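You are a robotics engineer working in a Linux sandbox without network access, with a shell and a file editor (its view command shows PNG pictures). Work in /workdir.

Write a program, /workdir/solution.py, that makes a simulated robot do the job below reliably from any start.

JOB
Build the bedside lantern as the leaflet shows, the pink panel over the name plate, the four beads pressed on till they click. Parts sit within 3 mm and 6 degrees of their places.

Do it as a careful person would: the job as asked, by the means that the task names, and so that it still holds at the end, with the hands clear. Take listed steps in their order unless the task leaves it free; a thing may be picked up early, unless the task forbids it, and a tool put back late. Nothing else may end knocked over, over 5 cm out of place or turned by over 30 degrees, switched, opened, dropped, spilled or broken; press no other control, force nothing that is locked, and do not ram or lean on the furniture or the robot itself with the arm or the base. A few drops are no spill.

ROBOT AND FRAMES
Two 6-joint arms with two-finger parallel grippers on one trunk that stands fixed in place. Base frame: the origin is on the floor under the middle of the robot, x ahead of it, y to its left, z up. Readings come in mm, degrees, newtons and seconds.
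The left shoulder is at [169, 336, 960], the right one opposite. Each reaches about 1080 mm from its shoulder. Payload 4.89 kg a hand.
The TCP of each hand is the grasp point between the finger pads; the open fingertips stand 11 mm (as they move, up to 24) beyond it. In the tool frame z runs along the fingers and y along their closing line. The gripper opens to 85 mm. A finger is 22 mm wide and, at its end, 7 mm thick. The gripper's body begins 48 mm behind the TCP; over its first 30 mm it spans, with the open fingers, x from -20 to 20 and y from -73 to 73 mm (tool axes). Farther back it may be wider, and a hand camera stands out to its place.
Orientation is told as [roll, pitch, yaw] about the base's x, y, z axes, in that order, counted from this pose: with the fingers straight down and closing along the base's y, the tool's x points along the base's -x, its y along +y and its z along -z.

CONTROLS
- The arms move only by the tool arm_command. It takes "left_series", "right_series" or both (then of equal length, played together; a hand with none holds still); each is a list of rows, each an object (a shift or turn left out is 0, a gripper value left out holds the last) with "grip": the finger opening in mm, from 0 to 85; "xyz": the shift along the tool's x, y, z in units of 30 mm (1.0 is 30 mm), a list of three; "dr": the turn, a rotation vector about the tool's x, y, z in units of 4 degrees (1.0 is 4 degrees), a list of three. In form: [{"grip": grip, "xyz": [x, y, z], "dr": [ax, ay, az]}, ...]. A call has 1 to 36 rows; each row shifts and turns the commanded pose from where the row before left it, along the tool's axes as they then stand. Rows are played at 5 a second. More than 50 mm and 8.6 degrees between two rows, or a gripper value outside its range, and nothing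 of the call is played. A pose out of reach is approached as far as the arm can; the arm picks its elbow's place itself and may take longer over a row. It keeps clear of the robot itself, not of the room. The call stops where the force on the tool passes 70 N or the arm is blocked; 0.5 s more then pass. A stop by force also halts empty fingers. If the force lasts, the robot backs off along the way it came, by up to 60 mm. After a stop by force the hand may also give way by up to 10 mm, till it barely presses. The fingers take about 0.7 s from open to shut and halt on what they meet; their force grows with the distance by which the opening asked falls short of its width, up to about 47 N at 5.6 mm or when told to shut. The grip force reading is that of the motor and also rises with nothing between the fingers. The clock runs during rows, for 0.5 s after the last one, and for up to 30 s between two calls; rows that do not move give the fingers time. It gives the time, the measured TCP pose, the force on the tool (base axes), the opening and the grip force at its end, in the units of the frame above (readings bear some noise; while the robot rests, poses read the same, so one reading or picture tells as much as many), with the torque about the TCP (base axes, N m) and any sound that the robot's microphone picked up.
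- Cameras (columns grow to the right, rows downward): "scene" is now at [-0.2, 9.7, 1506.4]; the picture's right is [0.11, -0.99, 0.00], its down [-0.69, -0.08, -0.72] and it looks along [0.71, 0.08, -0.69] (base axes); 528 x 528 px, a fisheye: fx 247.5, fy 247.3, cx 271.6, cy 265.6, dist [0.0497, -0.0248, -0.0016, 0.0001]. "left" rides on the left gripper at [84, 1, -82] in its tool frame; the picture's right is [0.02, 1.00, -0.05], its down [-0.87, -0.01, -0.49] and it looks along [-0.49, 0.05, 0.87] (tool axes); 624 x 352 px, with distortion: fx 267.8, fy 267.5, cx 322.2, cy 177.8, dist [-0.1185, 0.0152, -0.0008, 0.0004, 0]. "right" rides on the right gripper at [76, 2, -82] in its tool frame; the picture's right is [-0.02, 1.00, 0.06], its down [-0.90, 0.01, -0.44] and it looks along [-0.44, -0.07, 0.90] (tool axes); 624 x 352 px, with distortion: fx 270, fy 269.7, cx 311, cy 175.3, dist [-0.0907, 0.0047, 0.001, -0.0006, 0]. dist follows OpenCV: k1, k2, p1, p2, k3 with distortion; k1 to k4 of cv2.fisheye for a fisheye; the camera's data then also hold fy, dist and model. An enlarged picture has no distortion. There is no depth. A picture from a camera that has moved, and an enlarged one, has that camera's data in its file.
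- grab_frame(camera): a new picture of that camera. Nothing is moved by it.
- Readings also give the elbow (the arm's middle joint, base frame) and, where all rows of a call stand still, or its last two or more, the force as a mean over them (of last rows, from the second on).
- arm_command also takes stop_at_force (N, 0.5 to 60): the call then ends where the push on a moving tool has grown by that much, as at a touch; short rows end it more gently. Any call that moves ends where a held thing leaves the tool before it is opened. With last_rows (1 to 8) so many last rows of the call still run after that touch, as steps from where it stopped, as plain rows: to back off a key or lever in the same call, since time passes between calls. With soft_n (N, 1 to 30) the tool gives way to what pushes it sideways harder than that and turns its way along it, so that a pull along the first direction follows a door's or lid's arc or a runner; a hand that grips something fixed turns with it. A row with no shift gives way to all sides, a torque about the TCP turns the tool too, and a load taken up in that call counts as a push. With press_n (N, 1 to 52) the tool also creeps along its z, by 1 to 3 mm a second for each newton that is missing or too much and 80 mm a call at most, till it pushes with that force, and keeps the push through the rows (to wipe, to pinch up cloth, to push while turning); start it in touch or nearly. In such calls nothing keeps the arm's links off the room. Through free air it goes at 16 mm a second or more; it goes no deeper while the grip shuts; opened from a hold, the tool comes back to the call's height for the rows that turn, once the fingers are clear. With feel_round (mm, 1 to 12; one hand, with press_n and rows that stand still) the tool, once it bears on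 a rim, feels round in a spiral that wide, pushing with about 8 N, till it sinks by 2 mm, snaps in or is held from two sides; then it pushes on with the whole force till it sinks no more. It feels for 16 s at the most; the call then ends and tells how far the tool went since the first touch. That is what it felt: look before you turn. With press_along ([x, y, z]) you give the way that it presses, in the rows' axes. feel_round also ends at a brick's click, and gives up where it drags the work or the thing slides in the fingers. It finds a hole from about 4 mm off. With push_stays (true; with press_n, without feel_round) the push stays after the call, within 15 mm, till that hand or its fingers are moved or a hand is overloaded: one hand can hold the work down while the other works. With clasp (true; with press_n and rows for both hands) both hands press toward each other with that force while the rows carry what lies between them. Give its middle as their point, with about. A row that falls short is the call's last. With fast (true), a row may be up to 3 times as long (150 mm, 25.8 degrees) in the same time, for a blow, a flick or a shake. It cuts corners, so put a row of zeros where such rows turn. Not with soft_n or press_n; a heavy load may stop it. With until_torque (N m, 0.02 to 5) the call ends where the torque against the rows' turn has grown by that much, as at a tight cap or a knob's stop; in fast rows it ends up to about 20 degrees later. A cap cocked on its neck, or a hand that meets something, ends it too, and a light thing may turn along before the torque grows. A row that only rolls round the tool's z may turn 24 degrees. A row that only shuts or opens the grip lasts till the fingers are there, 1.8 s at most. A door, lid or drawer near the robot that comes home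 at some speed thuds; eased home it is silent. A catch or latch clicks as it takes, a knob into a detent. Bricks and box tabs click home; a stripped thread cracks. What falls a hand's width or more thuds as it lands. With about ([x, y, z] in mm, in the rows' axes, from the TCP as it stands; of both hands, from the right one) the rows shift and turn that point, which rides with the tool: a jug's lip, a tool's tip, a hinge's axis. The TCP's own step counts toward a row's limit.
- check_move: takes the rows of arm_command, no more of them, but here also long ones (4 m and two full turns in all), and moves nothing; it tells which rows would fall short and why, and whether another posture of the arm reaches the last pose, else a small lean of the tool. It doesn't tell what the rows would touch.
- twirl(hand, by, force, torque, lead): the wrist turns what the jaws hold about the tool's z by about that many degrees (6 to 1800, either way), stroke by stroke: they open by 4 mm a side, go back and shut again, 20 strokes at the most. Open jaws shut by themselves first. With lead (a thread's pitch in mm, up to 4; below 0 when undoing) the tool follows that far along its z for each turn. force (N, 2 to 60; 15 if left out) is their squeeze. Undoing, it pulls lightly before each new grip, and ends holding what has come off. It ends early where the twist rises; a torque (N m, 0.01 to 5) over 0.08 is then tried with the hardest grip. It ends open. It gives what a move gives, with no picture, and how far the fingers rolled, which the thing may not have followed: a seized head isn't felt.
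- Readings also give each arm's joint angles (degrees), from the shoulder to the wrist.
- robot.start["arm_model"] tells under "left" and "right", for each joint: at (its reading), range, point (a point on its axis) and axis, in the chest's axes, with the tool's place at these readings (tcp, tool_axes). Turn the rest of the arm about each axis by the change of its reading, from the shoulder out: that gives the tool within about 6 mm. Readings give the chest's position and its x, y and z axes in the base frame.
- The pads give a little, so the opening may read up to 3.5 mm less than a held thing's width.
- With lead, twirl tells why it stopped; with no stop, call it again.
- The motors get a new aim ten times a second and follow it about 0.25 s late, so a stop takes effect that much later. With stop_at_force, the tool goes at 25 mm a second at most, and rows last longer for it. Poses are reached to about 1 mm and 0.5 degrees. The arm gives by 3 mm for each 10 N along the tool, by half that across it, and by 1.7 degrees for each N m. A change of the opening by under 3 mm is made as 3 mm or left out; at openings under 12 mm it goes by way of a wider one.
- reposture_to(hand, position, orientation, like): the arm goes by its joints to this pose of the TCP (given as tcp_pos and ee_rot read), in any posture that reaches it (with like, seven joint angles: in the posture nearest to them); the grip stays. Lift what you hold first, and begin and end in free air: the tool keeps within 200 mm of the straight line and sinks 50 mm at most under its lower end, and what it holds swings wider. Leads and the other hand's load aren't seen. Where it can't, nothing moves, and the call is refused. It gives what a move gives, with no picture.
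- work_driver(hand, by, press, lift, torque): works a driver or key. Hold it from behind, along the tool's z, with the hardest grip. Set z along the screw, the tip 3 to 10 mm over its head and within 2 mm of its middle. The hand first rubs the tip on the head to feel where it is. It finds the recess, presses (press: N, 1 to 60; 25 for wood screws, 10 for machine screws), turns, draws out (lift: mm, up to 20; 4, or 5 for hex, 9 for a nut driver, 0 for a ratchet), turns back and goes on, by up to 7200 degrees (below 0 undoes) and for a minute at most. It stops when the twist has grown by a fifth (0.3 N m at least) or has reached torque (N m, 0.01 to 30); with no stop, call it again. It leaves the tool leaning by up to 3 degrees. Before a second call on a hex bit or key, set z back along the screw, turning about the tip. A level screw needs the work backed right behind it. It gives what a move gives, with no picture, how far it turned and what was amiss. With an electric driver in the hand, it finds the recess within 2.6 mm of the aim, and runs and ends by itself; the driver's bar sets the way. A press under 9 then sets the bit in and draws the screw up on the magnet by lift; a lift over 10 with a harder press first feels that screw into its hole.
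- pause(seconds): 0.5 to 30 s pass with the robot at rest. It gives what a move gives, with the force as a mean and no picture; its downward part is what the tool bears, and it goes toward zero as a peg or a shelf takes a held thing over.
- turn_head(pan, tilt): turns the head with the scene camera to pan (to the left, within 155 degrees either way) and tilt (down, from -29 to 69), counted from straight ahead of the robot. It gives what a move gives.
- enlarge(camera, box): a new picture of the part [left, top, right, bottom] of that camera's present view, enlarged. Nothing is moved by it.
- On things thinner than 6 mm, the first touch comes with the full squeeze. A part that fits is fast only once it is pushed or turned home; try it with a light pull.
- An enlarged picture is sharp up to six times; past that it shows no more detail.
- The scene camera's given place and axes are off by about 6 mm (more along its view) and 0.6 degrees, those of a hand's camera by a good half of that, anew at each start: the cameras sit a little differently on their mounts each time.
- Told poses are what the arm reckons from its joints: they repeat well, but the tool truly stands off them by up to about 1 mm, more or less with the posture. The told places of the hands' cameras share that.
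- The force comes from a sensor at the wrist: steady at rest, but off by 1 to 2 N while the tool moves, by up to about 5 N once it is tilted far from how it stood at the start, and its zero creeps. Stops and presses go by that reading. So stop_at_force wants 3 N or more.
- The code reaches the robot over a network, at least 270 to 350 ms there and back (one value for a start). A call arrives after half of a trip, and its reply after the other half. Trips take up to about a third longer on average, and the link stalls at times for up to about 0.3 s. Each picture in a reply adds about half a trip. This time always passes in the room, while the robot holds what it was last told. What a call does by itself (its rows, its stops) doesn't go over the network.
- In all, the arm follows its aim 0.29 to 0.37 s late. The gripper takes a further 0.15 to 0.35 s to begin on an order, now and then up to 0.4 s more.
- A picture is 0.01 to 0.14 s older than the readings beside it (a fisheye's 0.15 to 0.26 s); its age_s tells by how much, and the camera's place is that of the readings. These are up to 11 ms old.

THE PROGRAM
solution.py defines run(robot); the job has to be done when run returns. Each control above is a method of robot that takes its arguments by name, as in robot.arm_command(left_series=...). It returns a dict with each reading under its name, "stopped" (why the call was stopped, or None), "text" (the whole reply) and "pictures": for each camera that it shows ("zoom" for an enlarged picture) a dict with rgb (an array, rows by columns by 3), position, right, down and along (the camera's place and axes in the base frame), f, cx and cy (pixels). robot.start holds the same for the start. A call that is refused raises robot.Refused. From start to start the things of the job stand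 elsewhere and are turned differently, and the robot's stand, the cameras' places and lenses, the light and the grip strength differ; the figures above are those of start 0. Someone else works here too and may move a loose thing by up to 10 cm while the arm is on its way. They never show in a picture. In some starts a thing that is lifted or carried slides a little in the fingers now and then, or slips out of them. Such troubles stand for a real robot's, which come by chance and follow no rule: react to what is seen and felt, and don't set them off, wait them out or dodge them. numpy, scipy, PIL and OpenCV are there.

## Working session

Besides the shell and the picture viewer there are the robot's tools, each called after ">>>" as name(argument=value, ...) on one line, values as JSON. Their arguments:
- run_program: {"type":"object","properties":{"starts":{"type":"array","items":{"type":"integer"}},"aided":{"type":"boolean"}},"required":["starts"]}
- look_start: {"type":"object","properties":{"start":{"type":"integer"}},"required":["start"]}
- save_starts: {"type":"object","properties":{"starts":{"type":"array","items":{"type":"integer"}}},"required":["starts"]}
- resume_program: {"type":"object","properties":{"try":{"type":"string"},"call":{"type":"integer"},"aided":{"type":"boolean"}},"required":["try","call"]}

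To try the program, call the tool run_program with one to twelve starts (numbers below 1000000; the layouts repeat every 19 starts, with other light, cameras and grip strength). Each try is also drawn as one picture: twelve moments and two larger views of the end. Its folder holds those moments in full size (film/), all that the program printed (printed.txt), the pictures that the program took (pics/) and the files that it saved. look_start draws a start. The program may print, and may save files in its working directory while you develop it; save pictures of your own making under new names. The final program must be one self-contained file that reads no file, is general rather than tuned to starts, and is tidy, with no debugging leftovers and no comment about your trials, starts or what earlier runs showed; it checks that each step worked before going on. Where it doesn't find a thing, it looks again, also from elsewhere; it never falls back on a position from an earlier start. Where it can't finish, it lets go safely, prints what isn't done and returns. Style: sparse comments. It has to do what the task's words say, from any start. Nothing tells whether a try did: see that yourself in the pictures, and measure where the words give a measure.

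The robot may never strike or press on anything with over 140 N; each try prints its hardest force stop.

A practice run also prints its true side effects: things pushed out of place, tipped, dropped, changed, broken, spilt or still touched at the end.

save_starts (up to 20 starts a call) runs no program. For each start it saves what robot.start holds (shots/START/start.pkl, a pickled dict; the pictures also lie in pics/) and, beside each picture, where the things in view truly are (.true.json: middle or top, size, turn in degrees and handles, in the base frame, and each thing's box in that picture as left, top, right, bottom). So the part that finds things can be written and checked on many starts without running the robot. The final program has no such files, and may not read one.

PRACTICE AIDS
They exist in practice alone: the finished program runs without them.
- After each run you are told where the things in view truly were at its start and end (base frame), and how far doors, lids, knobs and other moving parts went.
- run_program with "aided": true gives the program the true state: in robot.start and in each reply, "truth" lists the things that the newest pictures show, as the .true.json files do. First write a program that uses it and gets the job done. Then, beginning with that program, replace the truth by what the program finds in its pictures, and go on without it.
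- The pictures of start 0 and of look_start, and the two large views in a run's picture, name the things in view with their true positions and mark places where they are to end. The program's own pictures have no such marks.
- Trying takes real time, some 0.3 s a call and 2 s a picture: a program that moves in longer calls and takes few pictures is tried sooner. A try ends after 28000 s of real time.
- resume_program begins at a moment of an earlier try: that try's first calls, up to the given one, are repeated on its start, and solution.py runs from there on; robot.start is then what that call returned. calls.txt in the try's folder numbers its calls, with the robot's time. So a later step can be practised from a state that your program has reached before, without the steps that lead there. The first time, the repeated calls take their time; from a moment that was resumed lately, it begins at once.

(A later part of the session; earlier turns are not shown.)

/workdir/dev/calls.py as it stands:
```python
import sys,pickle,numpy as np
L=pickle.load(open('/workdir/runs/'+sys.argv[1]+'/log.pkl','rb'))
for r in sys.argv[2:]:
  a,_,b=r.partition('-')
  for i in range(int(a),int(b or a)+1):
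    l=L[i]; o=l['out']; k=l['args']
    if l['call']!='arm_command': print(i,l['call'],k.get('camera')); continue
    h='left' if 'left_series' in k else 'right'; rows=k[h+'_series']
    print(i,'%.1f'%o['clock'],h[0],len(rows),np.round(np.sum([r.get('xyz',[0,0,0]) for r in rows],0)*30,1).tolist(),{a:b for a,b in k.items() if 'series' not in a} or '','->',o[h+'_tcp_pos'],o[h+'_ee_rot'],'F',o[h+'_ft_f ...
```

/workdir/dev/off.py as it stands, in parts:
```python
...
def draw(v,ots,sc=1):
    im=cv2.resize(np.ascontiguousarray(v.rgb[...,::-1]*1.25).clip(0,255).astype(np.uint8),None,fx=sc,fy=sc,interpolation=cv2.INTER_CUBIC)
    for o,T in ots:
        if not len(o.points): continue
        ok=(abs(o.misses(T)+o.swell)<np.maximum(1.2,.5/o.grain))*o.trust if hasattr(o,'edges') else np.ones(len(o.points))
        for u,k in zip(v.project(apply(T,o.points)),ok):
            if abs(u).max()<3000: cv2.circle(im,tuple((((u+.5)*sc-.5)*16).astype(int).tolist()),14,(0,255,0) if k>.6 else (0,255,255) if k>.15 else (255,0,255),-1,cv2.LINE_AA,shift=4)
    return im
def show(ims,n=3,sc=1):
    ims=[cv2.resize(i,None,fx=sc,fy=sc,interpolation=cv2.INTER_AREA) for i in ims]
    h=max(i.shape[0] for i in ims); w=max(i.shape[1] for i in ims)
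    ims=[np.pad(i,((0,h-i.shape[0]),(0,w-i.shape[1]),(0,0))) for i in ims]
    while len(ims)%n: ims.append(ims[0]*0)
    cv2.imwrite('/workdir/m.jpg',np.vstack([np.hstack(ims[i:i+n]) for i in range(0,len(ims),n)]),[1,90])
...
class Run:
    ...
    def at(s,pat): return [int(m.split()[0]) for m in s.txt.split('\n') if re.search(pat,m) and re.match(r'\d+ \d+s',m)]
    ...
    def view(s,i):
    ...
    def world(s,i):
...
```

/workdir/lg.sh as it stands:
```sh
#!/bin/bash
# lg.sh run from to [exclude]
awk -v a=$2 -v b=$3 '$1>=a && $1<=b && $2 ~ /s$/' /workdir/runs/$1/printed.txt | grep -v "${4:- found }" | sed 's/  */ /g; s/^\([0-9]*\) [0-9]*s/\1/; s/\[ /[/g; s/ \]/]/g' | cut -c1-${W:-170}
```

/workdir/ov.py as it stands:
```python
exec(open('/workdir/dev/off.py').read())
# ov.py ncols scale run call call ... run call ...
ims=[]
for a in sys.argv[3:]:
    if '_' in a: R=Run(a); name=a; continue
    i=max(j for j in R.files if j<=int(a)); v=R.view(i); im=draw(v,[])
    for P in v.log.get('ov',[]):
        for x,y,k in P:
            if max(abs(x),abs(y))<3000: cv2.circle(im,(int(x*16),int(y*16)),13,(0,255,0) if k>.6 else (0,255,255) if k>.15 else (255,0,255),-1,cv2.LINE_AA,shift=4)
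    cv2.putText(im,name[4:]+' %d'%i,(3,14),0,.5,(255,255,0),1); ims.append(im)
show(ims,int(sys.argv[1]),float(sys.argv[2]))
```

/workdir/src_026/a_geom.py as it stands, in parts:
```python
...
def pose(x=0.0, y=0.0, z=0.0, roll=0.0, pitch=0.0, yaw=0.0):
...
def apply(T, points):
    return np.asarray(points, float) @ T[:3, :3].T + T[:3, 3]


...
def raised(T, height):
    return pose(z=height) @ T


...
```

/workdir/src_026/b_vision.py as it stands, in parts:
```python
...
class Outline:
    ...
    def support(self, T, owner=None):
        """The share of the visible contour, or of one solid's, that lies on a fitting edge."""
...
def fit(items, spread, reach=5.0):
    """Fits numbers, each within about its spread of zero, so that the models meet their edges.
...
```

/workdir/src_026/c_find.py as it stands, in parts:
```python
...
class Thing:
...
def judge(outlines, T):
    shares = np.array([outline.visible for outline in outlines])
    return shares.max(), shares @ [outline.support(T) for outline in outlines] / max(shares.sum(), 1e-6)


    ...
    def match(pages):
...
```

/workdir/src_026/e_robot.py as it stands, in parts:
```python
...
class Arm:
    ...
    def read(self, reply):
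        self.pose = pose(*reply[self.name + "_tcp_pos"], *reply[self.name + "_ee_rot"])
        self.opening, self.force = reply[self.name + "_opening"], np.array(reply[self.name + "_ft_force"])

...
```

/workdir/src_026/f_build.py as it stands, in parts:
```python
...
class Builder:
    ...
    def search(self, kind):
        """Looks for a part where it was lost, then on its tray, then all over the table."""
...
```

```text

















































































































































































































































































































































































































































































































































































































































































































































































163 SLIPPED blue [ 750.2 -168.5 1014.8]; 176 DRAG [-16.64 -11.09   0.  ] right cost 0 0; 187 TIP UP right cost 95 34; 241 SLIPPED green [ 728.6 -176.9 1014.1]; 301 SLIPPED yellow [633.4 138.1 993.6]; 351 SLIPPED pink [ 726.8   29.2 1014. ]; 365 DRAG [  0.34 -70.     0.  ] left cost 1 0; 376 TIP UP right cost 79 24; 439 SLIPPED roof [ 638.1 -233.7  958.3]; 537 END [] cpu 249

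start 129: the program ran to its end; ended at 1487 s after 556 calls; force stops 0; side effects: none; picture: runs/026_start129/film.png
truly, at the start (base frame, mm): lantern base middle [744.0, 22.0, 763.0], turned 71.0 degrees; battery candle middle [684.0, -264.0, 784.0], turned 77.0 degrees; corner post middle [549.0, -393.0, 831.0], turned 99.0 degrees; corner post middle [539.0, -340.0, 831.0], turned 11.0 degrees; corner post middle [529.0, -287.0, 831.0], turned -172.0 degrees; corner post middle [520.0, -234.0, 831.0], turned -79.0 degrees; yellow lantern panel middle [560.0, 215.0, 810.0], turned 86.0 degrees; pink lantern panel middle [510.0, 218.0, 810.0], turned 86.0 degrees; green lantern panel middle [517.0, 328.0, 810.0], turned 86.0 degrees; blue lantern panel middle [555.0, 334.0, 808.0], turned 83.0 degrees; lantern roof middle [671.0, 293.0, 766.0], turned -83.0 degrees; roof bead middle [567.0, -261.0, 759.0], turned -167.0 degrees; roof bead middle [697.0, -346.0, 759.0], turned 70.0 degrees; roof bead middle [629.0, -300.0, 759.0], turned -4.0 degrees; roof bead middle [547.0, -208.0, 759.0], turned -93.0 degrees; lantern post tray middle [621.0, -298.0, 758.0], turned 100.0 degrees
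truly, at the end (base frame, mm): lantern base middle [744.0, 22.0, 763.0], turned 71.0 degrees; battery candle middle [744.0, 22.0, 809.0], turned 104.0 degrees; corner post middle [680.0, -9.0, 834.0], turned -19.0 degrees; corner post middle [713.0, 85.0, 834.0], turned 161.0 degrees; corner post middle [808.0, 53.0, 834.0], turned 161.0 degrees; yellow lantern panel middle [760.0, 69.0, 833.0], turned -19.0 degrees; pink lantern panel middle [791.0, 6.0, 833.0], turned 71.0 degrees; green lantern panel middle [698.0, 39.0, 833.0], turned -109.0 degrees; blue lantern panel middle [728.0, -26.0, 833.0], turned -19.0 degrees; lantern roof middle [744.0, 22.0, 911.0], turned -109.0 degrees; roof bead middle [713.0, 85.0, 910.0], turned -111.0 degrees; roof bead middle [775.0, -42.0, 910.0], turned 52.0 degrees; roof bead middle [680.0, -9.0, 910.0], turned 21.0 degrees; roof bead middle [808.0, 53.0, 910.0], turned 127.0 degrees; pink pyjama shorts middle [654.0, -573.0, 779.0], its own corners (two of the hem, then the upper outer ends) [[642.0, -618.0, 747.0], [771.0, -614.0, 747.0], [774.0, -509.0, 751.0], [627.0, -479.0, 748.0]], the middle of its top edge [730.0, -555.0, 747.0], 18% lying open




























































































































































































































































































































































































































































































































































































































































































































































































































































































































































































































































































































































































































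


















































































































































































































































































































































































































































































































































































































































































































































































































































































































































































159 SLIPPED green [ 684.1   43.6 1023.6]; 172 TIP UP right cost 74 24; 224 SLIPPED blue [ 584.   275.4 1040.2]; 284 SLIPPED yellow [ 746.1   94.4 1042.4]; 303 SETBACK yellow the fingers met something; 317 SETBACK yellow the fingers met something; 377 SLIPPED pink [ 804.     2.  1021.3]; 390 TIP UP right cost 122 44; 516 LANTERN LOST; 540 LANTERN LOST; 556 END [] cpu 171

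start 130: the program ran to its end; ended at 1583 s after 565 calls; force stops 0; side effects: none; picture: runs/026_start130/film.png
truly, at the start (base frame, mm): lantern base middle [601.0, -131.0, 753.0], turned -73.0 degrees; battery candle middle [558.0, -398.0, 773.0], turned 163.0 degrees; corner post middle [671.0, -265.0, 817.0], turned -87.0 degrees; corner post middle [672.0, -315.0, 817.0], turned 92.0 degrees; corner post middle [674.0, -366.0, 817.0], turned 92.0 degrees; corner post middle [676.0, -416.0, 817.0], turned -178.0 degrees; yellow lantern panel middle [687.0, 177.0, 797.0], turned -94.0 degrees; pink lantern panel middle [734.0, 174.0, 797.0], turned -94.0 degrees; blue lantern panel middle [695.0, 280.0, 797.0], turned -94.0 degrees; green lantern panel middle [741.0, 276.0, 797.0], turned -94.0 degrees; lantern roof middle [587.0, 214.0, 756.0], turned -94.0 degrees; roof bead middle [601.0, -343.0, 750.0], turned 83.0 degrees; roof bead middle [645.0, -386.0, 750.0], turned -100.0 degrees; roof bead middle [601.0, -286.0, 750.0], turned -118.0 degrees; lantern panel tray middle [637.0, 232.0, 748.0], turned -94.0 degrees; lantern post tray middle [591.0, -343.0, 749.0], turned -88.0 degrees
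truly, at the end (base frame, mm): lantern base middle [593.0, -132.0, 753.0], turned -74.0 degrees; corner post middle [562.0, -190.0, 820.0], turned -164.0 degrees; corner post middle [536.0, -100.0, 820.0], turned -74.0 degrees; corner post middle [651.0, -164.0, 820.0], turned -74.0 degrees; yellow lantern panel middle [607.0, -176.0, 819.0], turned -164.0 degrees; pink lantern panel middle [549.0, -145.0, 819.0], turned 106.0 degrees; blue lantern panel middle [638.0, -119.0, 819.0], turned 106.0 degrees; green lantern panel middle [581.0, -87.0, 819.0], turned 16.0 degrees; lantern roof middle [593.0, -132.0, 891.0], turned -164.0 degrees; roof bead middle [562.0, -190.0, 891.0], turned -85.0 degrees; roof bead middle [536.0, -100.0, 891.0], turned -126.0 degrees; pink pyjama shorts middle [627.0, -621.0, 770.0], its own corners (two of the hem, then the upper outer ends) [[616.0, -666.0, 738.0], [745.0, -659.0, 738.0], [746.0, -555.0, 742.0], [598.0, -527.0, 739.0]], the middle of its top edge [702.0, -602.0, 738.0], 18% lying open
































































































































































































































































































































































































































































































































































































































































































































































































































































































































































































































































































































































































































































































































































































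



































































































































































































































































































































































































































































































































































































































159 SLIPPED blue [ 685.5  200.3 1028.3]; 172 TIP UP left cost 123 26; 182 SETBACK blue it can't be tipped up; 190 TIP UP right cost 111 25; 221 SETBACK green it isn't where it was seen; 229 SLIPPED green [ 615.2   -2.4 1027.6]; 242 DRAG [-37.63 -59.03   0.  ] left cost 0 0; 253 TIP UP right cost 67 31; 265 SETBACK green the grip missed; 275 TIP UP right cost 147 31; 314 SLIPPED yellow [ 616.9 -188.2  997.6]; 328 TIP UP left cost 92 44; 383 SLIPPED pink [ 589.1  -76.4 1026.2]; 405 SETBACK pink the fingers met something; 565 END [] cpu 266
```

```bash
cd /workdir; W=150 ./lg.sh 026_start118 0 140 | cut -c1-150; python3 ov.py 4 0.62 026_start118 67 73 76 78 80 105 108 110
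```

```text
6 base [738. -54. 740.] 0.96 [-1.48 4.62 -3.68 0.02] 0.9755600124781136 0.7134626026336963
8 leaflet (7.206851, (('green', 2), ('blue', 3), ('yellow', 1), ('pink', 0))) 6.3408833
18 adjust right [1.56 4.68 0.01] [0.45 -0.05 -0.03] [728.4 -44.54 738.34] 0.9788 [0.98 0.97 0.96 0.97]
20 rise -3.478419797912693
29 adjust right [1.63 2.72 2.31] [0.4 -0.11 0.47] [728.52 -44.27 734.86] 0.9810 [0.98 0.96 0.96 0.97 0.94 0.98 0.99 0.96]
29 plate [(-0.078230724, 270), (-0.076032974, 0), (-0.025973527, 90), (0.25, 180)]
30 adjust scene [-6.3 1.82 -3.13] [-0.25 -0.2 0.43] [728.52 -44.27 734.86] 0.9810 [0.98]
32 leaflet (7.2078667, (('green', 2), ('blue', 3), ('yellow', 1), ('pink', 0))) 6.3693514
42 adjust left [-0.27 -0.95 0.] [0.07 0.02 -0.01] [728.82 -43.76 732.82] 0.9806 [0.97 0.96 0.95 0.98]
44 rise 2.2705773293596394
53 adjust left [-0.4 -0.35 -1.91] [-0. 0.07 -0.34] [728.87 -43.66 735.09] 0.9806 [0.97 0.96 0.95 0.98 0.89 0.88 0.93 0.94]
53 plate [(-0.05714828, 180), (-0.05351677, 90), (-0.007993014, 270), (0.8122777, 0)]
57 fetch candle right cost 13 [584.51 -211.93 738.79] yaw 15 lean 0/0
61 seen [583.91 -211.98 739.81] [0. 0. 0.] 1.00 | err [0.91 0.02 2.08] tilt 0
67 held [-0.12 -0.54 -0.85] [-0.03 -0.71 -0.] 0.98/0.98 | err [0.62 -0.37 0.83] tilt 0
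67 lantern 0.97 [0.65 -0.6 -0.14 0. 0. -1.03] ba0.5/0.97
69 aimed [0.04 -0.32 9.56] | err [0.1 -0.09 0.47] tilt 0
70 FEEL ROUND candle 4.1
71 says ['the right tool went since the first touch: [-0.7, 0.9, -3.2]']
72 inserted short 1.1 [-2.5 -0.2 0.5]
73 lantern 0.10 [-0.89 0.52 -0. 0. 0. -0.15] ba0.7/0.10
73 RETRY candle 1.1
76 held [0.3 -0.08 0.47] [-0.04 -0.91 -0.01] 0.94/0.94 | err [-0.2 -1.25 1.1] tilt 0
76 lantern 0.01 [0.37 -0.11 -0.01 0. 0. 0.09] ba0.5/0.01
76 LANTERN LOST
78 lantern 0.25 [-0.37 -0.26 -0. 0. 0. -0.58] ba0.7/0.25
78 lantern 0.25 [-0.37 -0.26 -0. 0. 0. -0.58] ba0.7/0.25
78 lantern 0.25 [-0.37 -0.26 -0. 0. 0. -0.58] ba0.7/0.25
78 lantern 0.15 [0.29 -0.65 -0. 0. 0. 1.02] ba1.0/0.15
78 lantern 0.17 [0.29 -0.57 0.01 0. 0. -0.69] ba0.8/0.17
78 lantern 0.15 [0.29 -0.65 -0. 0. 0. 1.02] ba1.0/0.15
80 lantern 0.14 [0.53 -0.3 -0.01 0. 0. -0.54] ba0.8/0.14
80 lantern 0.13 [0.75 -0.36 -0.03 0. 0. -0.58] ba0.8/0.13
80 lantern 0.13 [0.75 -0.36 -0.03 0. 0. -0.58] ba0.8/0.13
80 lantern 0.22 [-0.36 -0.19 -0. 0. 0. -0.52] ba0.8/0.22
80 lantern 0.14 [0.2 0.29 -0. 0. 0. 1.23] ba1.0/0.14
80 lantern 0.14 [0.45 0.15 -0.01 0. 0. -0.59] ba0.8/0.15
82 lantern 0.24 [0.72 0.18 0.01 0. 0. 1.18] ba0.7/0.24
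82 lantern 0.15 [0.47 -0.72 -0.01 0. 0. 1.27] ba0.9/0.15
82 lantern 0.16 [0.31 -0.78 -0.01 0. 0. -0.56] ba0.8/0.16
82 lantern 0.15 [0.47 -0.72 -0.01 0. 0. 1.27] ba0.9/0.15
82 lantern 0.24 [0.72 0.18 0.01 0. 0. 1.18] ba0.7/0.24
82 lantern 0.14 [0.47 -0.83 -0.01 0. 0. 1.15] ba1.0/0.14
84 lantern 0.15 [0.37 0.55 -0. 0. 0. 1.1] ba1.0/0.15
84 lantern 0.14 [0.13 0.43 -0. 0. 0. 1.06] ba1.0/0.14
84 lantern 0.24 [0.95 0.19 0. 0. 0. -0.65] ba0.7/0.24
84 lantern 0.15 [0.37 0.55 -0. 0. 0. 1.1] ba1.0/0.15
84 lantern 0.15 [0.37 0.55 -0. 0. 0. 1.1] ba1.0/0.15
84 lantern 0.14 [0.19 -0.55 0. 0. 0. 1.13] ba1.0/0.14
84 SETBACK candle the lantern can't be found
84 SET DOWN candle [599.26 0.43 735.64] [0.02 -0.01 1.]
87 says ['the right tool went since the first touch: [0.1, -0.1, -0.1]']
97 fallen candle [0.78 0.76 0.73 0.55 0.17] (array([599.03, -0.59, 794.53]), array([0.01, 0. , 1.])) | err [0.03 -0.59 0.53] tilt 0
97 fetch candle right cost 15 [598.75 -0.72 762.27] yaw 30 lean 1/0
101 seen [601.07 0.71 762.04] [-1.82 -1.45 -0.] 0.92 | err [1.05 -0.1 0.28] tilt 0
108 held [-0.39 -0.28 -0.09] [0.07 0.11 0.] 0.88/0.88 | err [1.73 -0.57 0.19] tilt 2
108 lantern 0.04 [-0.15 -1.15 0.01 0. 0. 1.15] ba0.5/0.04
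108 LANTERN LOST
110 lantern 0.19 [-0.26 1.25 -0. 0. 0. -0.54] ba0.9/0.19
110 lantern 0.19 [-0.26 1.25 -0. 0. 0. -0.54] ba0.9/0.19
110 lantern 0.19 [-0.26 1.25 -0. 0. 0. -0.54] ba0.9/0.19
110 lantern 0.19 [-0.26 1.25 -0. 0. 0. -0.54] ba0.9/0.19
110 lantern 0.01 [-0.6 0.27 0. 0. 0. -0.22] ba0.9/0.01
110 lantern 0.12 [-0.09 -1.05 -0. 0. 0. 1.04] ba0.9/0.12
112 lantern 0.17 [-0.54 -0.06 -0. 0. 0. -1.15] ba0.7/0.17
112 lantern 0.11 [0.44 -0.05 0. 0. 0. 1.07] ba1.0/0.11
112 lantern 0.04 [0.01 0.43 -0. 0. 0. 0.14] ba0.9/0.04
112 lantern 0.02 [0.08 0.03 -0. 0. 0. -0.03] ba0.7/0.02
112 lantern 0.11 [0.44 -0.05 0. 0. 0. 1.07] ba1.0/0.11
112 lantern 0.07 [0.3 0. 0. 0. 0. 0.03] ba0.7/0.07
114 lantern 0.18 [-0.06 0.68 0. 0. 0. -0.27] ba0.9/0.18
114 lantern 0.18 [-0.06 0.68 0. 0. 0. -0.27] ba0.9/0.18
114 lantern 0.18 [-0.06 0.68 0. 0. 0. -0.27] ba0.9/0.18
114 lantern 0.07 [0.32 -0.45 0. 0. 0. -0.51] ba0.9/0.07
114 lantern 0.09 [-0.07 -0.62 0. 0. 0. 1.33] ba1.0/0.09
114 lantern 0.03 [0.28 0.22 -0. 0. 0. -0.04] ba1.0/0.03
116 lantern 0.22 [-0.56 0.76 0.01 0. 0. 1.05] ba0.7/0.22
116 lantern 0.22 [0.61 2.08 -0.01 0. 0. -0.56] ba0.7/0.22
116 lantern 0.11 [0.38 0.27 -0.01 0. 0. -0.59] ba1.0/0.11
116 lantern 0.22 [-0.56 0.76 0.01 0. 0. 1.05] ba0.7/0.22
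116 lantern 0.22 [-0.56 0.76 0.01 0. 0. 1.05] ba0.7/0.22
116 lantern 0.10 [0.18 -0.02 -0. 0. 0. -0.57] ba1.0/0.10
116 SETBACK candle the lantern can't be found
116 SET DOWN candle [600.09 -0.18 735.22] [-0. 0.01 1.]
119 says ['the right tool went since the first touch: [0.1, -0.2, 0.0]']
122 GAVE UP candle: the lantern can't be found
122 fetch post right cost 12 [704.26 -393.34 741.73] yaw -97 lean 0/0
126 seen [705.45 -393.29 741.64] [0.28 -0.01 0.] 0.92 | err [0.1 -1.23 0.61] tilt 0
133 held [-0.48 -0.27 -0.22] [0.03 0.25 -0.01] 0.88/0.88 | err [0.85 -0.88 0.48] tilt 0
133 lantern 0.00 [0. 0. 0. 0. 0. 0.] ba0.4/0.00
133 LANTERN LOST
135 lantern 0.05 [0.18 0. 0. 0. 0. 0.13] ba0.7/0.06
135 lantern 0.05 [0.18 0. 0. 0. 0. 0.13] ba0.7/0.06
135 lantern 0.05 [0.18 0. 0. 0. 0. 0.13] ba0.7/0.06
135 lantern 0.11 [-0.16 0.19 0. 0. 0. -0.3] ba0.9/0.11
135 lantern 0.08 [1.19 -0.03 -0. 0. 0. 0.27] ba0.8/0.08
137 lantern 0.97 [-0.69 0.98 0.02 0. 0. 0.51] ba0.5/0.97
140 held [0.46 0.11 0.4] [0.04 -0.22 -0.01] 0.89/0.89 | err [0.78 -0.19 0.99] tilt 1
140 lantern 0.96 [-0.04 2.51 0.13 0. 0. -0.] ba0.4/0.97
```

View /workdir/m.jpg

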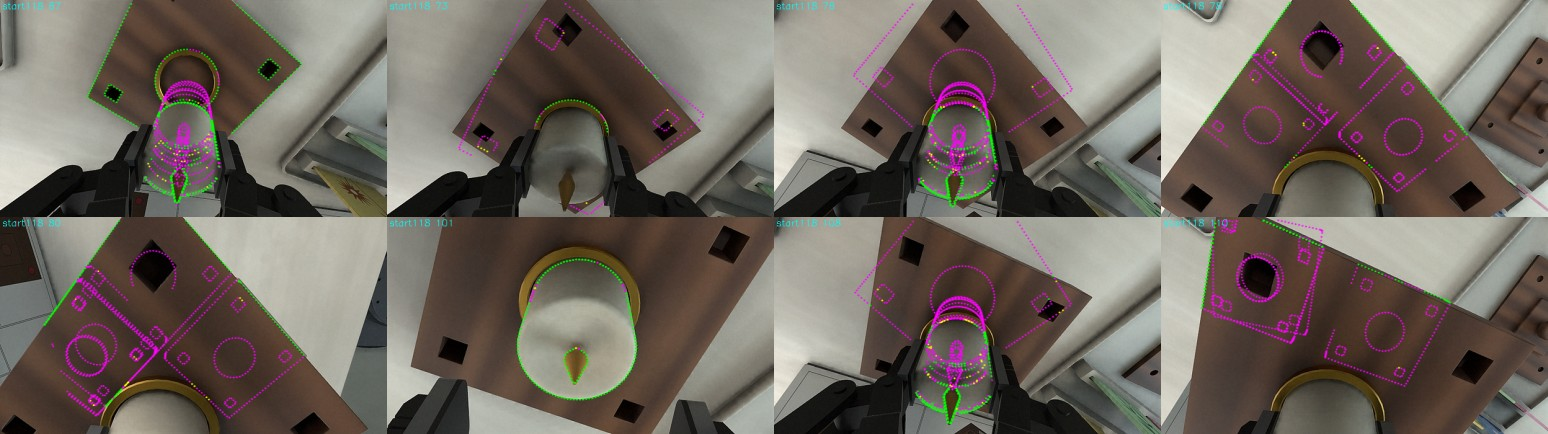

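```bash
cd /workdir && python3 dev/calls.py 026_start118 63-88 | cut -c1-210 | grep -v enlarge; grep -h -A1 "inserted" runs/0{11,13,20,26}*/printed.txt | grep lantern | awk '{print $4,$5,$6,$7,$8,$9,$10,$11,$12}' | tr -d '[]' | awk '{printf "%s/%s ", $1,$7}'; grep -c "FEEL ROUND candle" runs/0{08,11,13,20,26}*/printed.txt | grep -v ':0'
```

```text
63 140.9 r 15 [-0.1, -0.3, 65.0] {'stop_at_force': 5} -> [584.3, -212.1, 774.3] [0.3, 0.1, 14.8] F [0.3, -0.1, 0.3] op 59.3 
64 143.6 r 2 [0, 0, 0]  -> [584.4, -212.2, 774.4] [0.2, 0.1, 14.8] F [-0.1, -0.2, 3.9] op 42.9 
65 145.6 r 5 [0.1, 0.1, -30.0]  -> [584.2, -212.3, 803.4] [0.2, 0.1, 14.8] F [0.0, 0.2, -1.0] op 42.9 
66 149.0 r 10 [-205.0, 129.6, -27.9]  -> [753.3, -37.7, 830.9] [0.2, 0.0, 12.2] F [-0.6, -0.4, -0.6] op 42.9 
68 151.9 r 6 [24.7, -1.0, 0.1]  -> [728.9, -43.2, 831.2] [-0.2, 0.8, 10.7] F [0.5, -0.3, -0.8] op 42.9 
69 154.2 r 6 [-0.3, 0.1, 24.0] {'stop_at_force': 5} -> [728.9, -43.6, 807.3] [-0.2, 0.8, 10.7] F [0.1, -0.3, -0.4] op 42.9 
70 156.2 r 7 [-0.2, 0.0, 11.0] {'stop_at_force': 5} -> [729.3, -43.3, 801.8] [-0.2, 0.7, 10.7] F [0.9, 0.7, -1.0] op 42.9 stopped in row 6 (
71 173.8 r 2 [0, 0, 0] {'press_n': 9, 'feel_round': 4, 'press_along': [-0.012217000835247169, 0.0034903909067233703, 0.9999192777729159]} -> [728.5, -42.7, 798.5] [-0.3, 0.9, 11.5] F [-6.4, 0.0, 5.6] op 42.9 
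72 175.3 r 6 [-0.1, 0.0, 8.0] {'stop_at_force': 8} -> [729.1, -42.3, 798.8] [-0.1, 1.0, 11.2] F [-2.5, -0.2, 0.5] op 42.9 stopped in row 3 (
74 177.4 r 3 [0.2, -0.0, -13.0]  -> [730.7, -43.5, 811.3] [-0.2, 0.9, 11.1] F [0.0, 0.5, -3.9] op 42.9 
75 179.9 r 6 [-21.8, 5.5, -21.3]  -> [750.5, -32.3, 831.7] [0.3, 0.6, 25.2] F [-0.8, -0.4, -3.8] op 42.9 
77 183.3 r 8 [-13.1, -0.5, -243.1]  -> [764.5, -27.3, 1075.1] [0.1, 0.1, 25.1] F [0.1, 0.3, -3.9] op 42.9 
79 187.7 r 10 [2.5, 38.4, 0.1]  -> [731.5, -4.1, 1074.8] [0.1, 0.2, 85.2] F [-0.1, -0.6, -3.5] op 42.9 
81 192.1 r 10 [2.6, -38.4, -0.1]  -> [764.7, -27.2, 1075.2] [0.1, 0.1, 25.3] F [-0.2, 0.3, -3.5] op 42.9 
83 198.0 r 17 [3.7, 57.2, 0.1]  -> [695.5, -20.5, 1074.9] [0.2, 0.1, 145.1] F [0.4, -0.3, -3.5] op 42.9 
85 202.2 r 9 [-92.0, 37.3, 272.0]  -> [599.2, -0.0, 803.1] [0.1, 0.1, 145.1] F [-0.2, -0.4, -3.4] op 42.9 
86 203.9 r 15 [-0.1, -0.1, 41.0] {'stop_at_force': 5} -> [598.8, -0.0, 798.3] [0.1, 0.2, 145.1] F [1.0, 0.0, -2.0] op 42.9 stopped in row 4 (
87 221.5 r 2 [0, 0, 0] {'press_n': 9, 'feel_round': 4, 'press_along': [-0.003490651415223732, -0.0017453177327606357, 0.9999923845803572]} -> [598.8, -0.0, 798.2] [0.1, 0.2, 144.4] F [-0.6, -0.9, 6.1] op 42.9 
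88 223.8 r 2 [0, 0, 0]  -> [598.8, -0.1, 798.2] [0.1, 0.2, 144.4] F [-0.4, 0.3, -0.5] op 59.3 
0.98/-0.01 0.98/-0.15 0.81/0.12 0.74/0.02 0.79/0.03 0.80/-0.03 0.84/0.47 0.88/0.04 0.80/0.19 0.56/1.28 0.83/-0.17 0.85/-0.02 0.84/0.08 0.93/-0.08 0.99/-0.02 0.99/0.06 0.93/-0.01 0.92/-0.07 0.89/-0.07 0.83/-0.23 0.85/-0.12 0.82/0.06 0.89/0.03 0.36/-0.07 0.49/-0.2 0.71/-0.33 0.78/0.19 0.85/-0.16 0.90/-0.18 0.96/-0.08 0.94/-0.07 0.92/-0.05 0.89/0.01 0.84/-0.06 0.85/-0.02 0.85/0.26 0.81/-0. 0.87/0.01 0.78/0.18 0.70/-0.23 0.86/-0.18 0.68/0.73 0.75/0.03 0.97/-0.01 0.99/-0.14 0.96/-0.14 0.94/0.11 0.82/-0.06 0.82/0.03 0.82/-0.14 0.81/-0.15 0.88/0.17 0.59/0.01 0.67/-0.22 0.80/-0.23 0.85/-0. 0.91/0.02 0.89/-0.02 0.97/-0.28 0.89/-0.04 0.88/-0.07 0.85/-0.11 0.80/-0.17 0.88/-0.08 0.84/-0.3 0.84/0.12 0.74/-0.73 0.86/-0.11 0.85/-0.11 0.83/0.17 0.84/-0.3 0.95/0.03 0.99/-0.03 0.91/-0.12 0.89/0.05 0.86/0.15 0.87/0.16 0.87/-0.02 0.95/0.02 0.97/0.1 0.92/-0.04 0.90/0. 0.82/0.04 0.81/0.02 0.82/-0.03 0.88/0.05 0.94/-0.08 0.87/-0.02 0.88/-0.16 0.87/-0.06 0.83/-0.08 0.83/-0.09 0.62/0.17 0.82/-0.45 0.92/-0.05 0.96/0.01 0.92/0.03 0.89/0.06 0.88/0.07 0.83/0.05 0.84/-0.07 0.83/0.17 0.97/-0.01 0.98/-0.15 0.94/-0.18 0.89/-0.12 0.86/0.07 0.89/-0.08 0.84/-0.08 0.81/-0.12 0.77/0.07 0.75/0.01 0.83/0.4 0.72/0.03 0.76/0.06 0.71/0.01 0.84/0.01 0.99/-0.11 0.94/-0.24 0.88/-0.13 0.85/-0.43 0.87/-0.05 0.85/-0.02 0.85/-0.07 0.79/0.18 0.85/-0.75 0.81/0.07 0.69/-0.82 0.76/0.2 0.73/0.27 0.83/0.02 0.96/-0.27 0.94/0.03 0.90/0. 0.90/-0.23 0.82/-0.26 0.86/0. 0.91/0.08 0.87/-0.12 0.78/-0.26 0.83/-0.29 0.79/0.37 0.90/0.09 0.92/-0.17 0.95/0.02 0.92/0.03 0.93/0.02 0.84/0.06 0.84/-0. 0.83/-0.05 0.88/-0.04 0.90/-0.02 0.85/0.05 0.85/-0.01 0.82/-0.04 0.84/0.08 0.96/-0.03 0.91/0.1 0.86/0.18 0.80/-0.04 0.81/-0.28 0.80/-0.19 0.81/-0.11 0.85/-0.31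 0.98/0. 0.91/-0.06 0.88/0.08 0.89/0.1 0.85/0. 0.79/-0.39 0.85/-0.02 0.95/-0. 0.89/-0.06 0.85/0.1 0.82/0.1 0.83/0.24 0.81/-0.15 0.80/-0.05 0.93/-0.03 0.89/0.01 0.82/-0.14 0.90/-0.07 0.85/-0.11 0.91/-0.02 0.90/-0.1 0.88/0.09 0.85/0.04 0.83/-0.04 0.97/-0.01 0.92/-0.03 0.90/0.11 0.86/-0.01 0.87/0.01 0.84/-0.09 0.88/0.07 0.86/0.06 0.86/-0.04 0.96/0.01 0.87/0.01 0.83/0.01 0.83/0.11 0.83/-0.02 0.73/0.32 0.43/-1.67 0.76/0.01 0.89/0.03 0.74/0.09 0.81/-0.07 0.79/-0.08 0.95/0.03 0.66/0.16 0.91/-0.52 0.87/-0. 0.81/-0.14 0.67/0.08 0.83/-0.2 0.82/-0.01 0.76/0.37 0.80/-0.54 0.86/-0.24 1.00/0.15 0.92/0.2 0.88/0.1 0.82/-0.07 0.78/0.32 0.97/0.07 0.99/-0.07 0.97/0.32 0.87/-0.05 0.95/-0.02 0.82/0.18 0.98/0.01 0.94/0.02 0.88/0.05 0.60/0.01 0.74/-0.07 0.85/0.02 0.92/-0.02 0.90/0.1 0.85/-0.14 0.86/0.07 0.88/0.06 0.91/0.08 0.86/-0.14 0.87/0.2 0.83/0.08 0.81/-0.12 0.80/0.05 0.85/0.13 0.78/0.08 0.84/-0.06 0.96/0.1 0.84/-0.12 0.91/0.04 0.92/0.03 0.84/-0.03 0.90/0.05 0.83/-0.14 0.82/0.02 0.85/-0.03 0.82/0.1 0.80/-0. 0.83/0.14 0.86/-0.41 0.79/0.24 0.87/-0.07 0.10/-0.15 0.95/0.06 0.89/0.03 0.85/-0.01 0.79/0.11 0.78/-0.08 0.79/-0.08 0.77/-0.06 0.83/0.03 0.86/-0.24 0.55/-0.08 0.91/0.05 0.89/-0.01 0.83/0.16 0.72/-1.29 0.85/0.07 0.87/-0.37 0.80/0.02 0.85/-0.14 0.80/-0.71 0.98/-0. 0.95/-0.35 0.93/0.07 0.92/-0.01 0.87/-0.4 0.89/0.25 0.83/-0.2 0.90/0.03 0.89/0. 0.85/0.1 0.88/0.01 0.80/-0.05 0.87/0.1 0.87/0.13 0.86/-0.14 0.83/-0.06 0.85/-0.26 0.90/-0.06 0.85/-0.01 0.84/0.27 0.96/-0.13 0.92/-0.23 0.88/-0.07 0.86/-0.02 0.86/-0.12 0.85/0.02 0.85/-0.11 0.78/-0.03 0.80/-0.11 0.77/0.37 0.82/0.06 0.89/-0.08 0.92/-0.11 0.76/-0.21 0.93/0. 0.87/-0.04 0.80/-0. 0.83/-0. 0.84/-0.17 0.83/0.1 0.83/-0.22 0.85/-0.15 0.86/-0.14 0.82/-0.06 0.97/0.03 0.83/-0.35 0.85/-0.04 0.84/0.05 0.84/-0.32 0.81/0.06 0.86/0.09 0.79/0.4 0.80/0.16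 0.87/0.16 0.92/0.01 0.94/-0.02 0.89/0.04 0.89/-0.04 0.84/-0.18 0.86/-0.37 0.78/-0.03 0.81/-0.16 0.88/0.22 0.82/0.11 0.79/0.29 0.74/0.17 0.91/0.2 0.91/-0.05 0.98/-0.02 0.95/-0.02 0.90/-0.1 0.91/0.04 0.87/0.06 0.79/0.06 0.87/-0.2 0.84/-0.08 0.84/-0.04 0.79/-0.04 0.80/0.23 0.86/0. 0.88/0. 0.88/0.1 0.83/-0.1 0.81/0.03 runs/020_start13/printed.txt:2
runs/026_start118/printed.txt:2
runs/026_start120/printed.txt:2
```

```bash
cd /workdir && cat > dev/st.py <<'E'
import glob,re,sys,collections,numpy as np
S=collections.defaultdict(list); P=collections.defaultdict(list); F=[]
for f in sorted(sum((glob.glob('runs/%s*/printed.txt'%a) for a in sys.argv[1:]),[])):
    kind=None
    for l in open(f):
        m=re.match(r'(\d+) \d+s (.*)',l)
        if not m: continue
        t=m[2].strip()
        if t.startswith(('fetch','fallen')): kind=t.split()[1]; kind='panel' if kind in('blue','green','yellow','pink') else kind
        if t.startswith('inserted'): S[kind].append(float(t.split()[2]))
        if t.startswith('FEEL'): F.append(f[5:-12].replace('_start',':')+'/'+m[1]+' '+t[11:])
        if t.startswith('placed') and 'err' in t: P[kind].append([float(v) for v in re.search(r'err \[(.*?)\]',t)[1].split()]+[float(t.split()[-1])])
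np.set_printoptions(precision=1,suppress=True,linewidth=200)
for k in S: print(k,len(S[k]),'short',np.percentile(S[k],[0,5,25,50,75,90,95,100]),'errz',np.percentile(np.array(P[k])[:,2],[0,5,50,95,100]),'tilt',np.percentile(np.array(P[k])[:,3],[50,95,100]))
print('; '.join(F))
E
python3 dev/st.py 011 012 013 020 026;  W=150 ./lg.sh 026_start120 144 152; python3 dev/calls.py 026_start120 68-71 | cut -c1-250;  python3 dev/calls.py 026_start120 146-150 | cut -c1-250
```

```text
candle 46 short [-0.6 -0.3  0.   0.5  1.   1.4  1.5  2.1] errz [-1.3 -0.6  0.3  1.   1.1] tilt [0. 1. 2.]
post 181 short [-1.2 -0.8 -0.2  0.3  0.8  1.7  3.4 22.2] errz [-0.8 -0.3  0.5  1.1  1.6] tilt [0. 0. 0.]
panel 117 short [ -7.8  -4.2  -0.3   0.4   1.1   3.3  47.3 139.1] errz [-10.7  -0.1   0.5   1.1   1.3] tilt [0. 0. 3.]
roof 25 short [-0.7 -0.3 -0.1  0.2  0.4  0.7  0.8 19.5] errz [-0.3 -0.2  0.4  1.2  1.3] tilt [0. 0. 0.]
bead 90 short [-1.8 -1.   0.1  0.8  1.7  2.   2.5 13. ] errz [-1.1 -1.1 -0.1  0.7  1.1] tilt [0. 0. 1.]
011:67/153 post 24.2; 011:7/228 pink 128.8; 011:7/264 roof 19.8; 011:72/230 pink 140.1; 011:72/237 pink 139.5; 011:72/244 pink 139.7; 020:0/146 post 20.9; 020:0/155 post 21.3; 020:0/163 post 21.3; 020:0/172 post 20.5; 020:13/98 candle 6.0; 020:13/477 bead 13.3; 026:118/70 candle 4.1; 026:120/68 candle 3.9; 026:120/147 post 15.5; 026:124/144 post 25.6; 026:124/154 post 24.6; 026:124/162 post 24.5; 026:124/170 post 24.3
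146 aimed [0.41 -0.38 22.55] | err [1.15 0.98 -0.5] tilt 0
147 FEEL ROUND post 15.5
148 says ['the left tool went since the first touch: [-3.1, 3.4, -0.6]']
149 inserted short -0.8 [-0.3 -1.7 1.1]
150 lantern 0.72 [3.23 1.62 0.01 0. 0. -1.29] ba0.4/0.92 ca0.8/0.87 po0.1/0.18 po0.1/0.03 po0.8/0.87
68 160.4 l 7 [1.9, 0.0, 9.8] {'stop_at_force': 5} -> [588.0, -43.0, 815.9] [-0.1, -11.1, -27.1] F [1.9, -0.1, -0.6] op 43.2 stopped in row 6 (
69 169.6 l 2 [0, 0, 0] {'press_n': 9, 'feel_round': 4, 'press_along': [0.19252196652590742, 0.0017126779217135834, 0.9812911693984278]} -> [582.6, -41.5, 811.9] [-0.2, -12.2, -24.4] F [1.7, 0.5, 1.7] op 43.2 stopped in row 2 (
70 171.3 l 5 [1.5, 0.0, 6.8] {'stop_at_force': 8} -> [582.7, -41.5, 811.9] [-0.2, -12.3, -24.4] F [1.7, 0.2, 0.8] op 43.2 stopped in row 4 (
71 enlarge left
146 343.7 l 3 [-0.9, 0.5, -0.0]  -> [566.5, 20.7, 895.7] [-0.1, 0.3, 62.8] F [-0.4, 0.4, 0.1] op 18.0 
147 345.9 l 8 [-0.1, 0.0, 12.0] {'stop_at_force': 5} -> [565.9, 21.2, 888.6] [0.1, 0.3, 62.8] F [-0.3, 0.7, 0.8] op 18.0 stopped in row 7 (
148 365.1 l 2 [0, 0, 0] {'press_n': 9, 'feel_round': 4, 'press_along': [-0.00523596383141958, -0.00174530444136891, 0.9999847691815925]} -> [562.8, 24.4, 872.3] [-0.9, 0.5, 60.7] F [-0.2, -3.9, 8.1] op 18.0 
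149 366.8 l 6 [-0.1, 0.1, 9.0] {'stop_at_force': 8} -> [563.3, 24.8, 872.3] [-0.8, 0.8, 61.4] F [-0.3, -1.7, 1.1] op 18.0 stopped in row 4 (
150 enlarge left
```

```bash
cd /workdir && W=150 ./lg.sh 026_start124 130 176 ' says\| found'; python3 ov.py 3 0.8 026_start124 134 140 141
```

```text
131 lantern 0.88 [0.1 -0.04 0.16 0. 0. 0.01] ba0.3/1.00 ca0.6/0.92 po0.9/0.76
131 placed [-0. 0. 0.] tilt 0.1 | err [0.15 -0.22 0.41] tilt 0
131 fetch post right cost 7 [615.01 -193.9 737.84] yaw 14 lean 0/0
135 seen [614.08 -193.97 738.28] [0.22 -0.12 -0.] 0.91 | err [-0.59 -0.05 0.36] tilt 0
141 held [-2.49 0.4 -20.65] [0.12 1.3 -0.] 0.23/0.78 | err [-4.69 0.83 7.1] tilt 3
141 lantern 0.92 [-0.07 0.18 -0.03 0. 0. 0.] ba0.3/0.99 ca0.2/1.00 po0.9/0.88
143 aimed [0.79 -0.17 25.59] | err [0.03 -0.13 0.33] tilt 0
144 FEEL ROUND post 25.6
145 inserted short 22.2 [-0.6 0.2 7.6]
145 RETRY post 22.2
149 held [-1.18 0.56 2.38] [0.02 0.75 0.01] 0.84/0.84 | err [-4.59 0.85 6.25] tilt 3
149 lantern 0.92 [-0.21 0.36 -0.09 0. 0. 0.04] ba0.3/0.98 ca0.2/1.00 po0.9/0.86
153 aimed [0.11 0.14 24.62] | err [-0.17 0.22 0.27] tilt 0
154 FEEL ROUND post 24.6
155 inserted short 20.5 [-0.5 -0.5 8.2]
155 RETRY post 20.5
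159 held [4.54 -0.27 0.91] [0.01 -1.77 0.] 0.91/0.91 | err [-4.87 0.16 5.9] tilt 0
159 lantern 0.91 [-0.02 -0.08 -0.02 0. 0. -0.07] ba0.3/0.98 ca0.2/1.00 po0.9/0.83
161 aimed [0.6 0.53 24.49] | err [-0.19 0.15 0.34] tilt 0
162 FEEL ROUND post 24.5
163 inserted short 20.7 [-0.3 1.8 8.7]
163 RETRY post 20.7
167 held [2.41 0.69 3.25] [0.22 -0.8 -0.01] 0.92/0.92 | err [-3.72 0.33 5.25] tilt 1
167 lantern 0.90 [0.01 -0. -0.05 0. 0. 0.04] ba0.3/0.99 ca0.2/1.00 po0.9/0.83
169 aimed [0.11 -0.44 24.33] | err [-0.18 0.14 0.31] tilt 0
170 FEEL ROUND post 24.3
172 inserted short 4.9 [-0.9 0.1 0.6]
173 lantern 0.80 [0.25 -0.29 0.09 0. 0. -0.05] ba0.4/1.00 ca0.8/1.00 po0.9/0.66 po0.2/0.79 po0.2/0.47
176 lantern 0.84 [-0.3 0.3 -0.01 0. 0. 0.04] ba0.2/0.98 ca0.6/0.96 po0.4/0.72 po0.9/0.78
176 placed [0. 0. 0.] tilt 0.1 | err [-0.31 0.08 0.24] tilt 0
```

View /workdir/m.jpg

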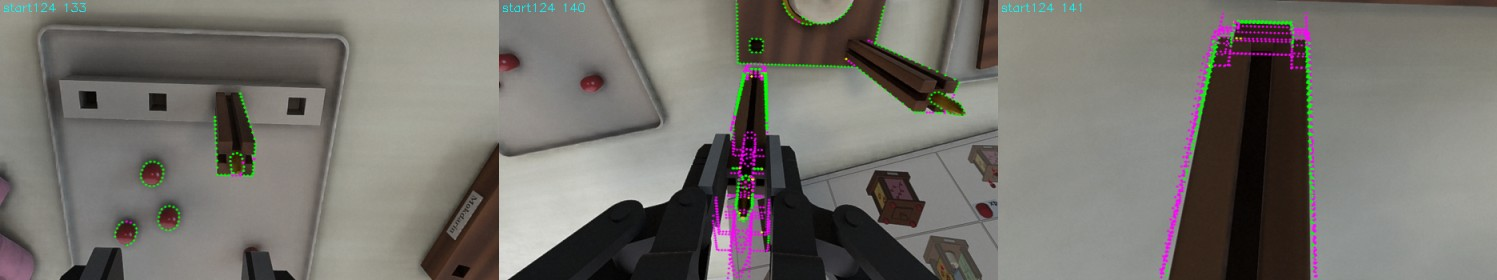

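```bash
cd /workdir && cat dev/t18.py; cat > dev/t27.py <<'E'
exec(open('/workdir/dev/off.py').read())
ims=[]
for a in sys.argv[1:]:
    d,i=a.split(':'); R=Run(d); i=min(j for j in R.at('s +held ') if j>=int(i)); W=R.world(i); th=W.held; views=[R.view(i-1),R.view(i)]; H=views[0].H
    t=min([t for t in views[0].truth+views[1].truth if 'corner' in t['name']],key=lambda t:norm(t['centre']-th.middle)); print(t, (inv(H)@np.r_[t['centre'],1]), inv(H)@np.r_[th.middle,1])
    pad=H@pose(z=-10); fits=[]
    for slide in (0,*range(-6,58,4)):
        place=lambda x: pad@pose(*x)@inv(pad)@raised(H@W.in_hand,-slide)
        x,O=fit([(v,th.model,place,()) for v in views],(0.5,0.4,2.5,0.2,1.5,0.2),5); T=place(x); vis,sup=judge(O,T)
        fits.append((sup,O,T))
        if sup>.5: print(slide,x,'%.2f'%sup,[[round(o.support(T,k),2) for k in range(3)] for o in O],H[:3,:3].T@(apply(T,(0,0,75.4*W.size))-t['centre']))
    _,O,T=max(fits,key=lambda f:f[0])
    ims+=[draw(views[0],[(O[0],T)],3)[150:1000,750:1150],draw(views[1],[(O[1],T)],2)[:,400:850]]
show(ims,4,1)
E
python3 dev/t27.py 026_start124:141 026_start124:159
```

```text
exec(open('/workdir/dev/off.py').read())
def trace(*a,**k): pass
kinds=sys.argv[1].split(',') if len(sys.argv)>1 else PARTS
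class A: pass
E={}
for d in sorted(glob.glob('runs/01[1-9]*')):
    R=Run(d[5:])
    H=R.at(r's +held ')
    for f in R.at(r's +seen '):
        h=[i for i in H if f<i<f+12][:1]
        if not h: continue
        i=h[0]; W=R.world(i); th=W.held
        if th.kind not in kinds: continue
        vs=[R.view(i-1),R.view(i)] if th.kind=='post' else [R.view(i)]; v=vs[0]
        c=[t for t in v.truth if kind_of(t)==th.kind]
        if not c: continue
        t=min(c,key=lambda t:norm(t['centre']-th.middle)); d0=v.H[:3,:3].T@(t['centre']-th.middle)
        b=Builder.__new__(Builder); b.world=W; b.in_hand=W.in_hand; a=A(); a.pose=v.H
        b.sight_held(a,vs)
        d1=v.H[:3,:3].T@(t['centre']-th.middle)
        E.setdefault('panel' if th.kind in PANELS else th.kind,[]).append(np.r_[d0,d1])
        if norm(d0)>3 or norm(d1)>3: print(d[5:],i,th.kind,'before',d0.round(1),'tilt',t['tilt'],'after',d1.round(1))
for k,e in E.items(): e=np.array(e); print(k,len(e),'median',np.median(e,0),'mad',np.median(abs(e-np.median(e,0)),0)*1.48)
{'name': 'corner post', 'centre': [737.0, 67.0, 851.0], 'size': [19.0, 19.0, 159.0], 'yaw': -91.0, 'tilt': 3, 'foot_top_z': [771.0, 931.0]} [  4.51  -0.54 -69.4    1.  ] [  0.5    0.   -41.64   1.  ]
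18 [ 0.31  0.1  -2.42  0.1   1.27 -0.  ] 0.76 [[0.83, 0.75, 1.0], [0.0, 0.43, 0.9]] [-4.79  0.75  7.37]
22 [ 0.46  0.09  1.47  0.12  1.29 -0.  ] 0.77 [[0.83, 0.75, 1.0], [0.0, 0.44, 0.9]] [-4.76  0.78  7.26]
26 [ 0.59  0.07  5.41  0.12  1.3  -0.  ] 0.78 [[0.85, 0.78, 1.0], [0.0, 0.44, 0.9]] [-4.72  0.77  7.2 ]
30 [ 0.71  0.06  9.33  0.12  1.3  -0.  ] 0.78 [[0.85, 0.78, 1.0], [0.0, 0.44, 0.9]] [-4.7   0.77  7.12]
{'name': 'corner post', 'centre': [740.0, 68.0, 873.0], 'size': [19.0, 19.0, 159.0], 'yaw': -90.0, 'tilt': 0, 'foot_top_z': [794.0, 953.0]} [  6.43   0.36 -65.06   1.  ] [ -0.34   0.76 -59.95   1.  ]
0 [ 0.56 -0.28  0.94  0.01 -1.77  0.  ] 0.81 [[0.81, 0.77, 1.0], [0.0, 0.75, 0.99]] [-4.67  0.13  6.09]
-6 [ 0.38 -0.28 -4.87  0.   -1.81  0.01] 0.80 [[0.81, 0.77, 1.0], [0.0, 0.71, 0.98]] [-4.79  0.13  6.28]
-2 [ 0.5  -0.28 -0.99  0.   -1.78  0.01] 0.80 [[0.81, 0.77, 1.0], [0.0, 0.73, 0.98]] [-4.71  0.12  6.16]
2 [ 0.62 -0.29  2.89  0.01 -1.75  0.  ] 0.81 [[0.81, 0.77, 1.0], [0.0, 0.75, 0.99]] [-4.63  0.12  6.04]
6 [ 0.73 -0.29  6.78  0.01 -1.73  0.  ] 0.81 [[0.81, 0.77, 1.0], [0.0, 0.75, 1.0]] [-4.56  0.12  5.92]
```

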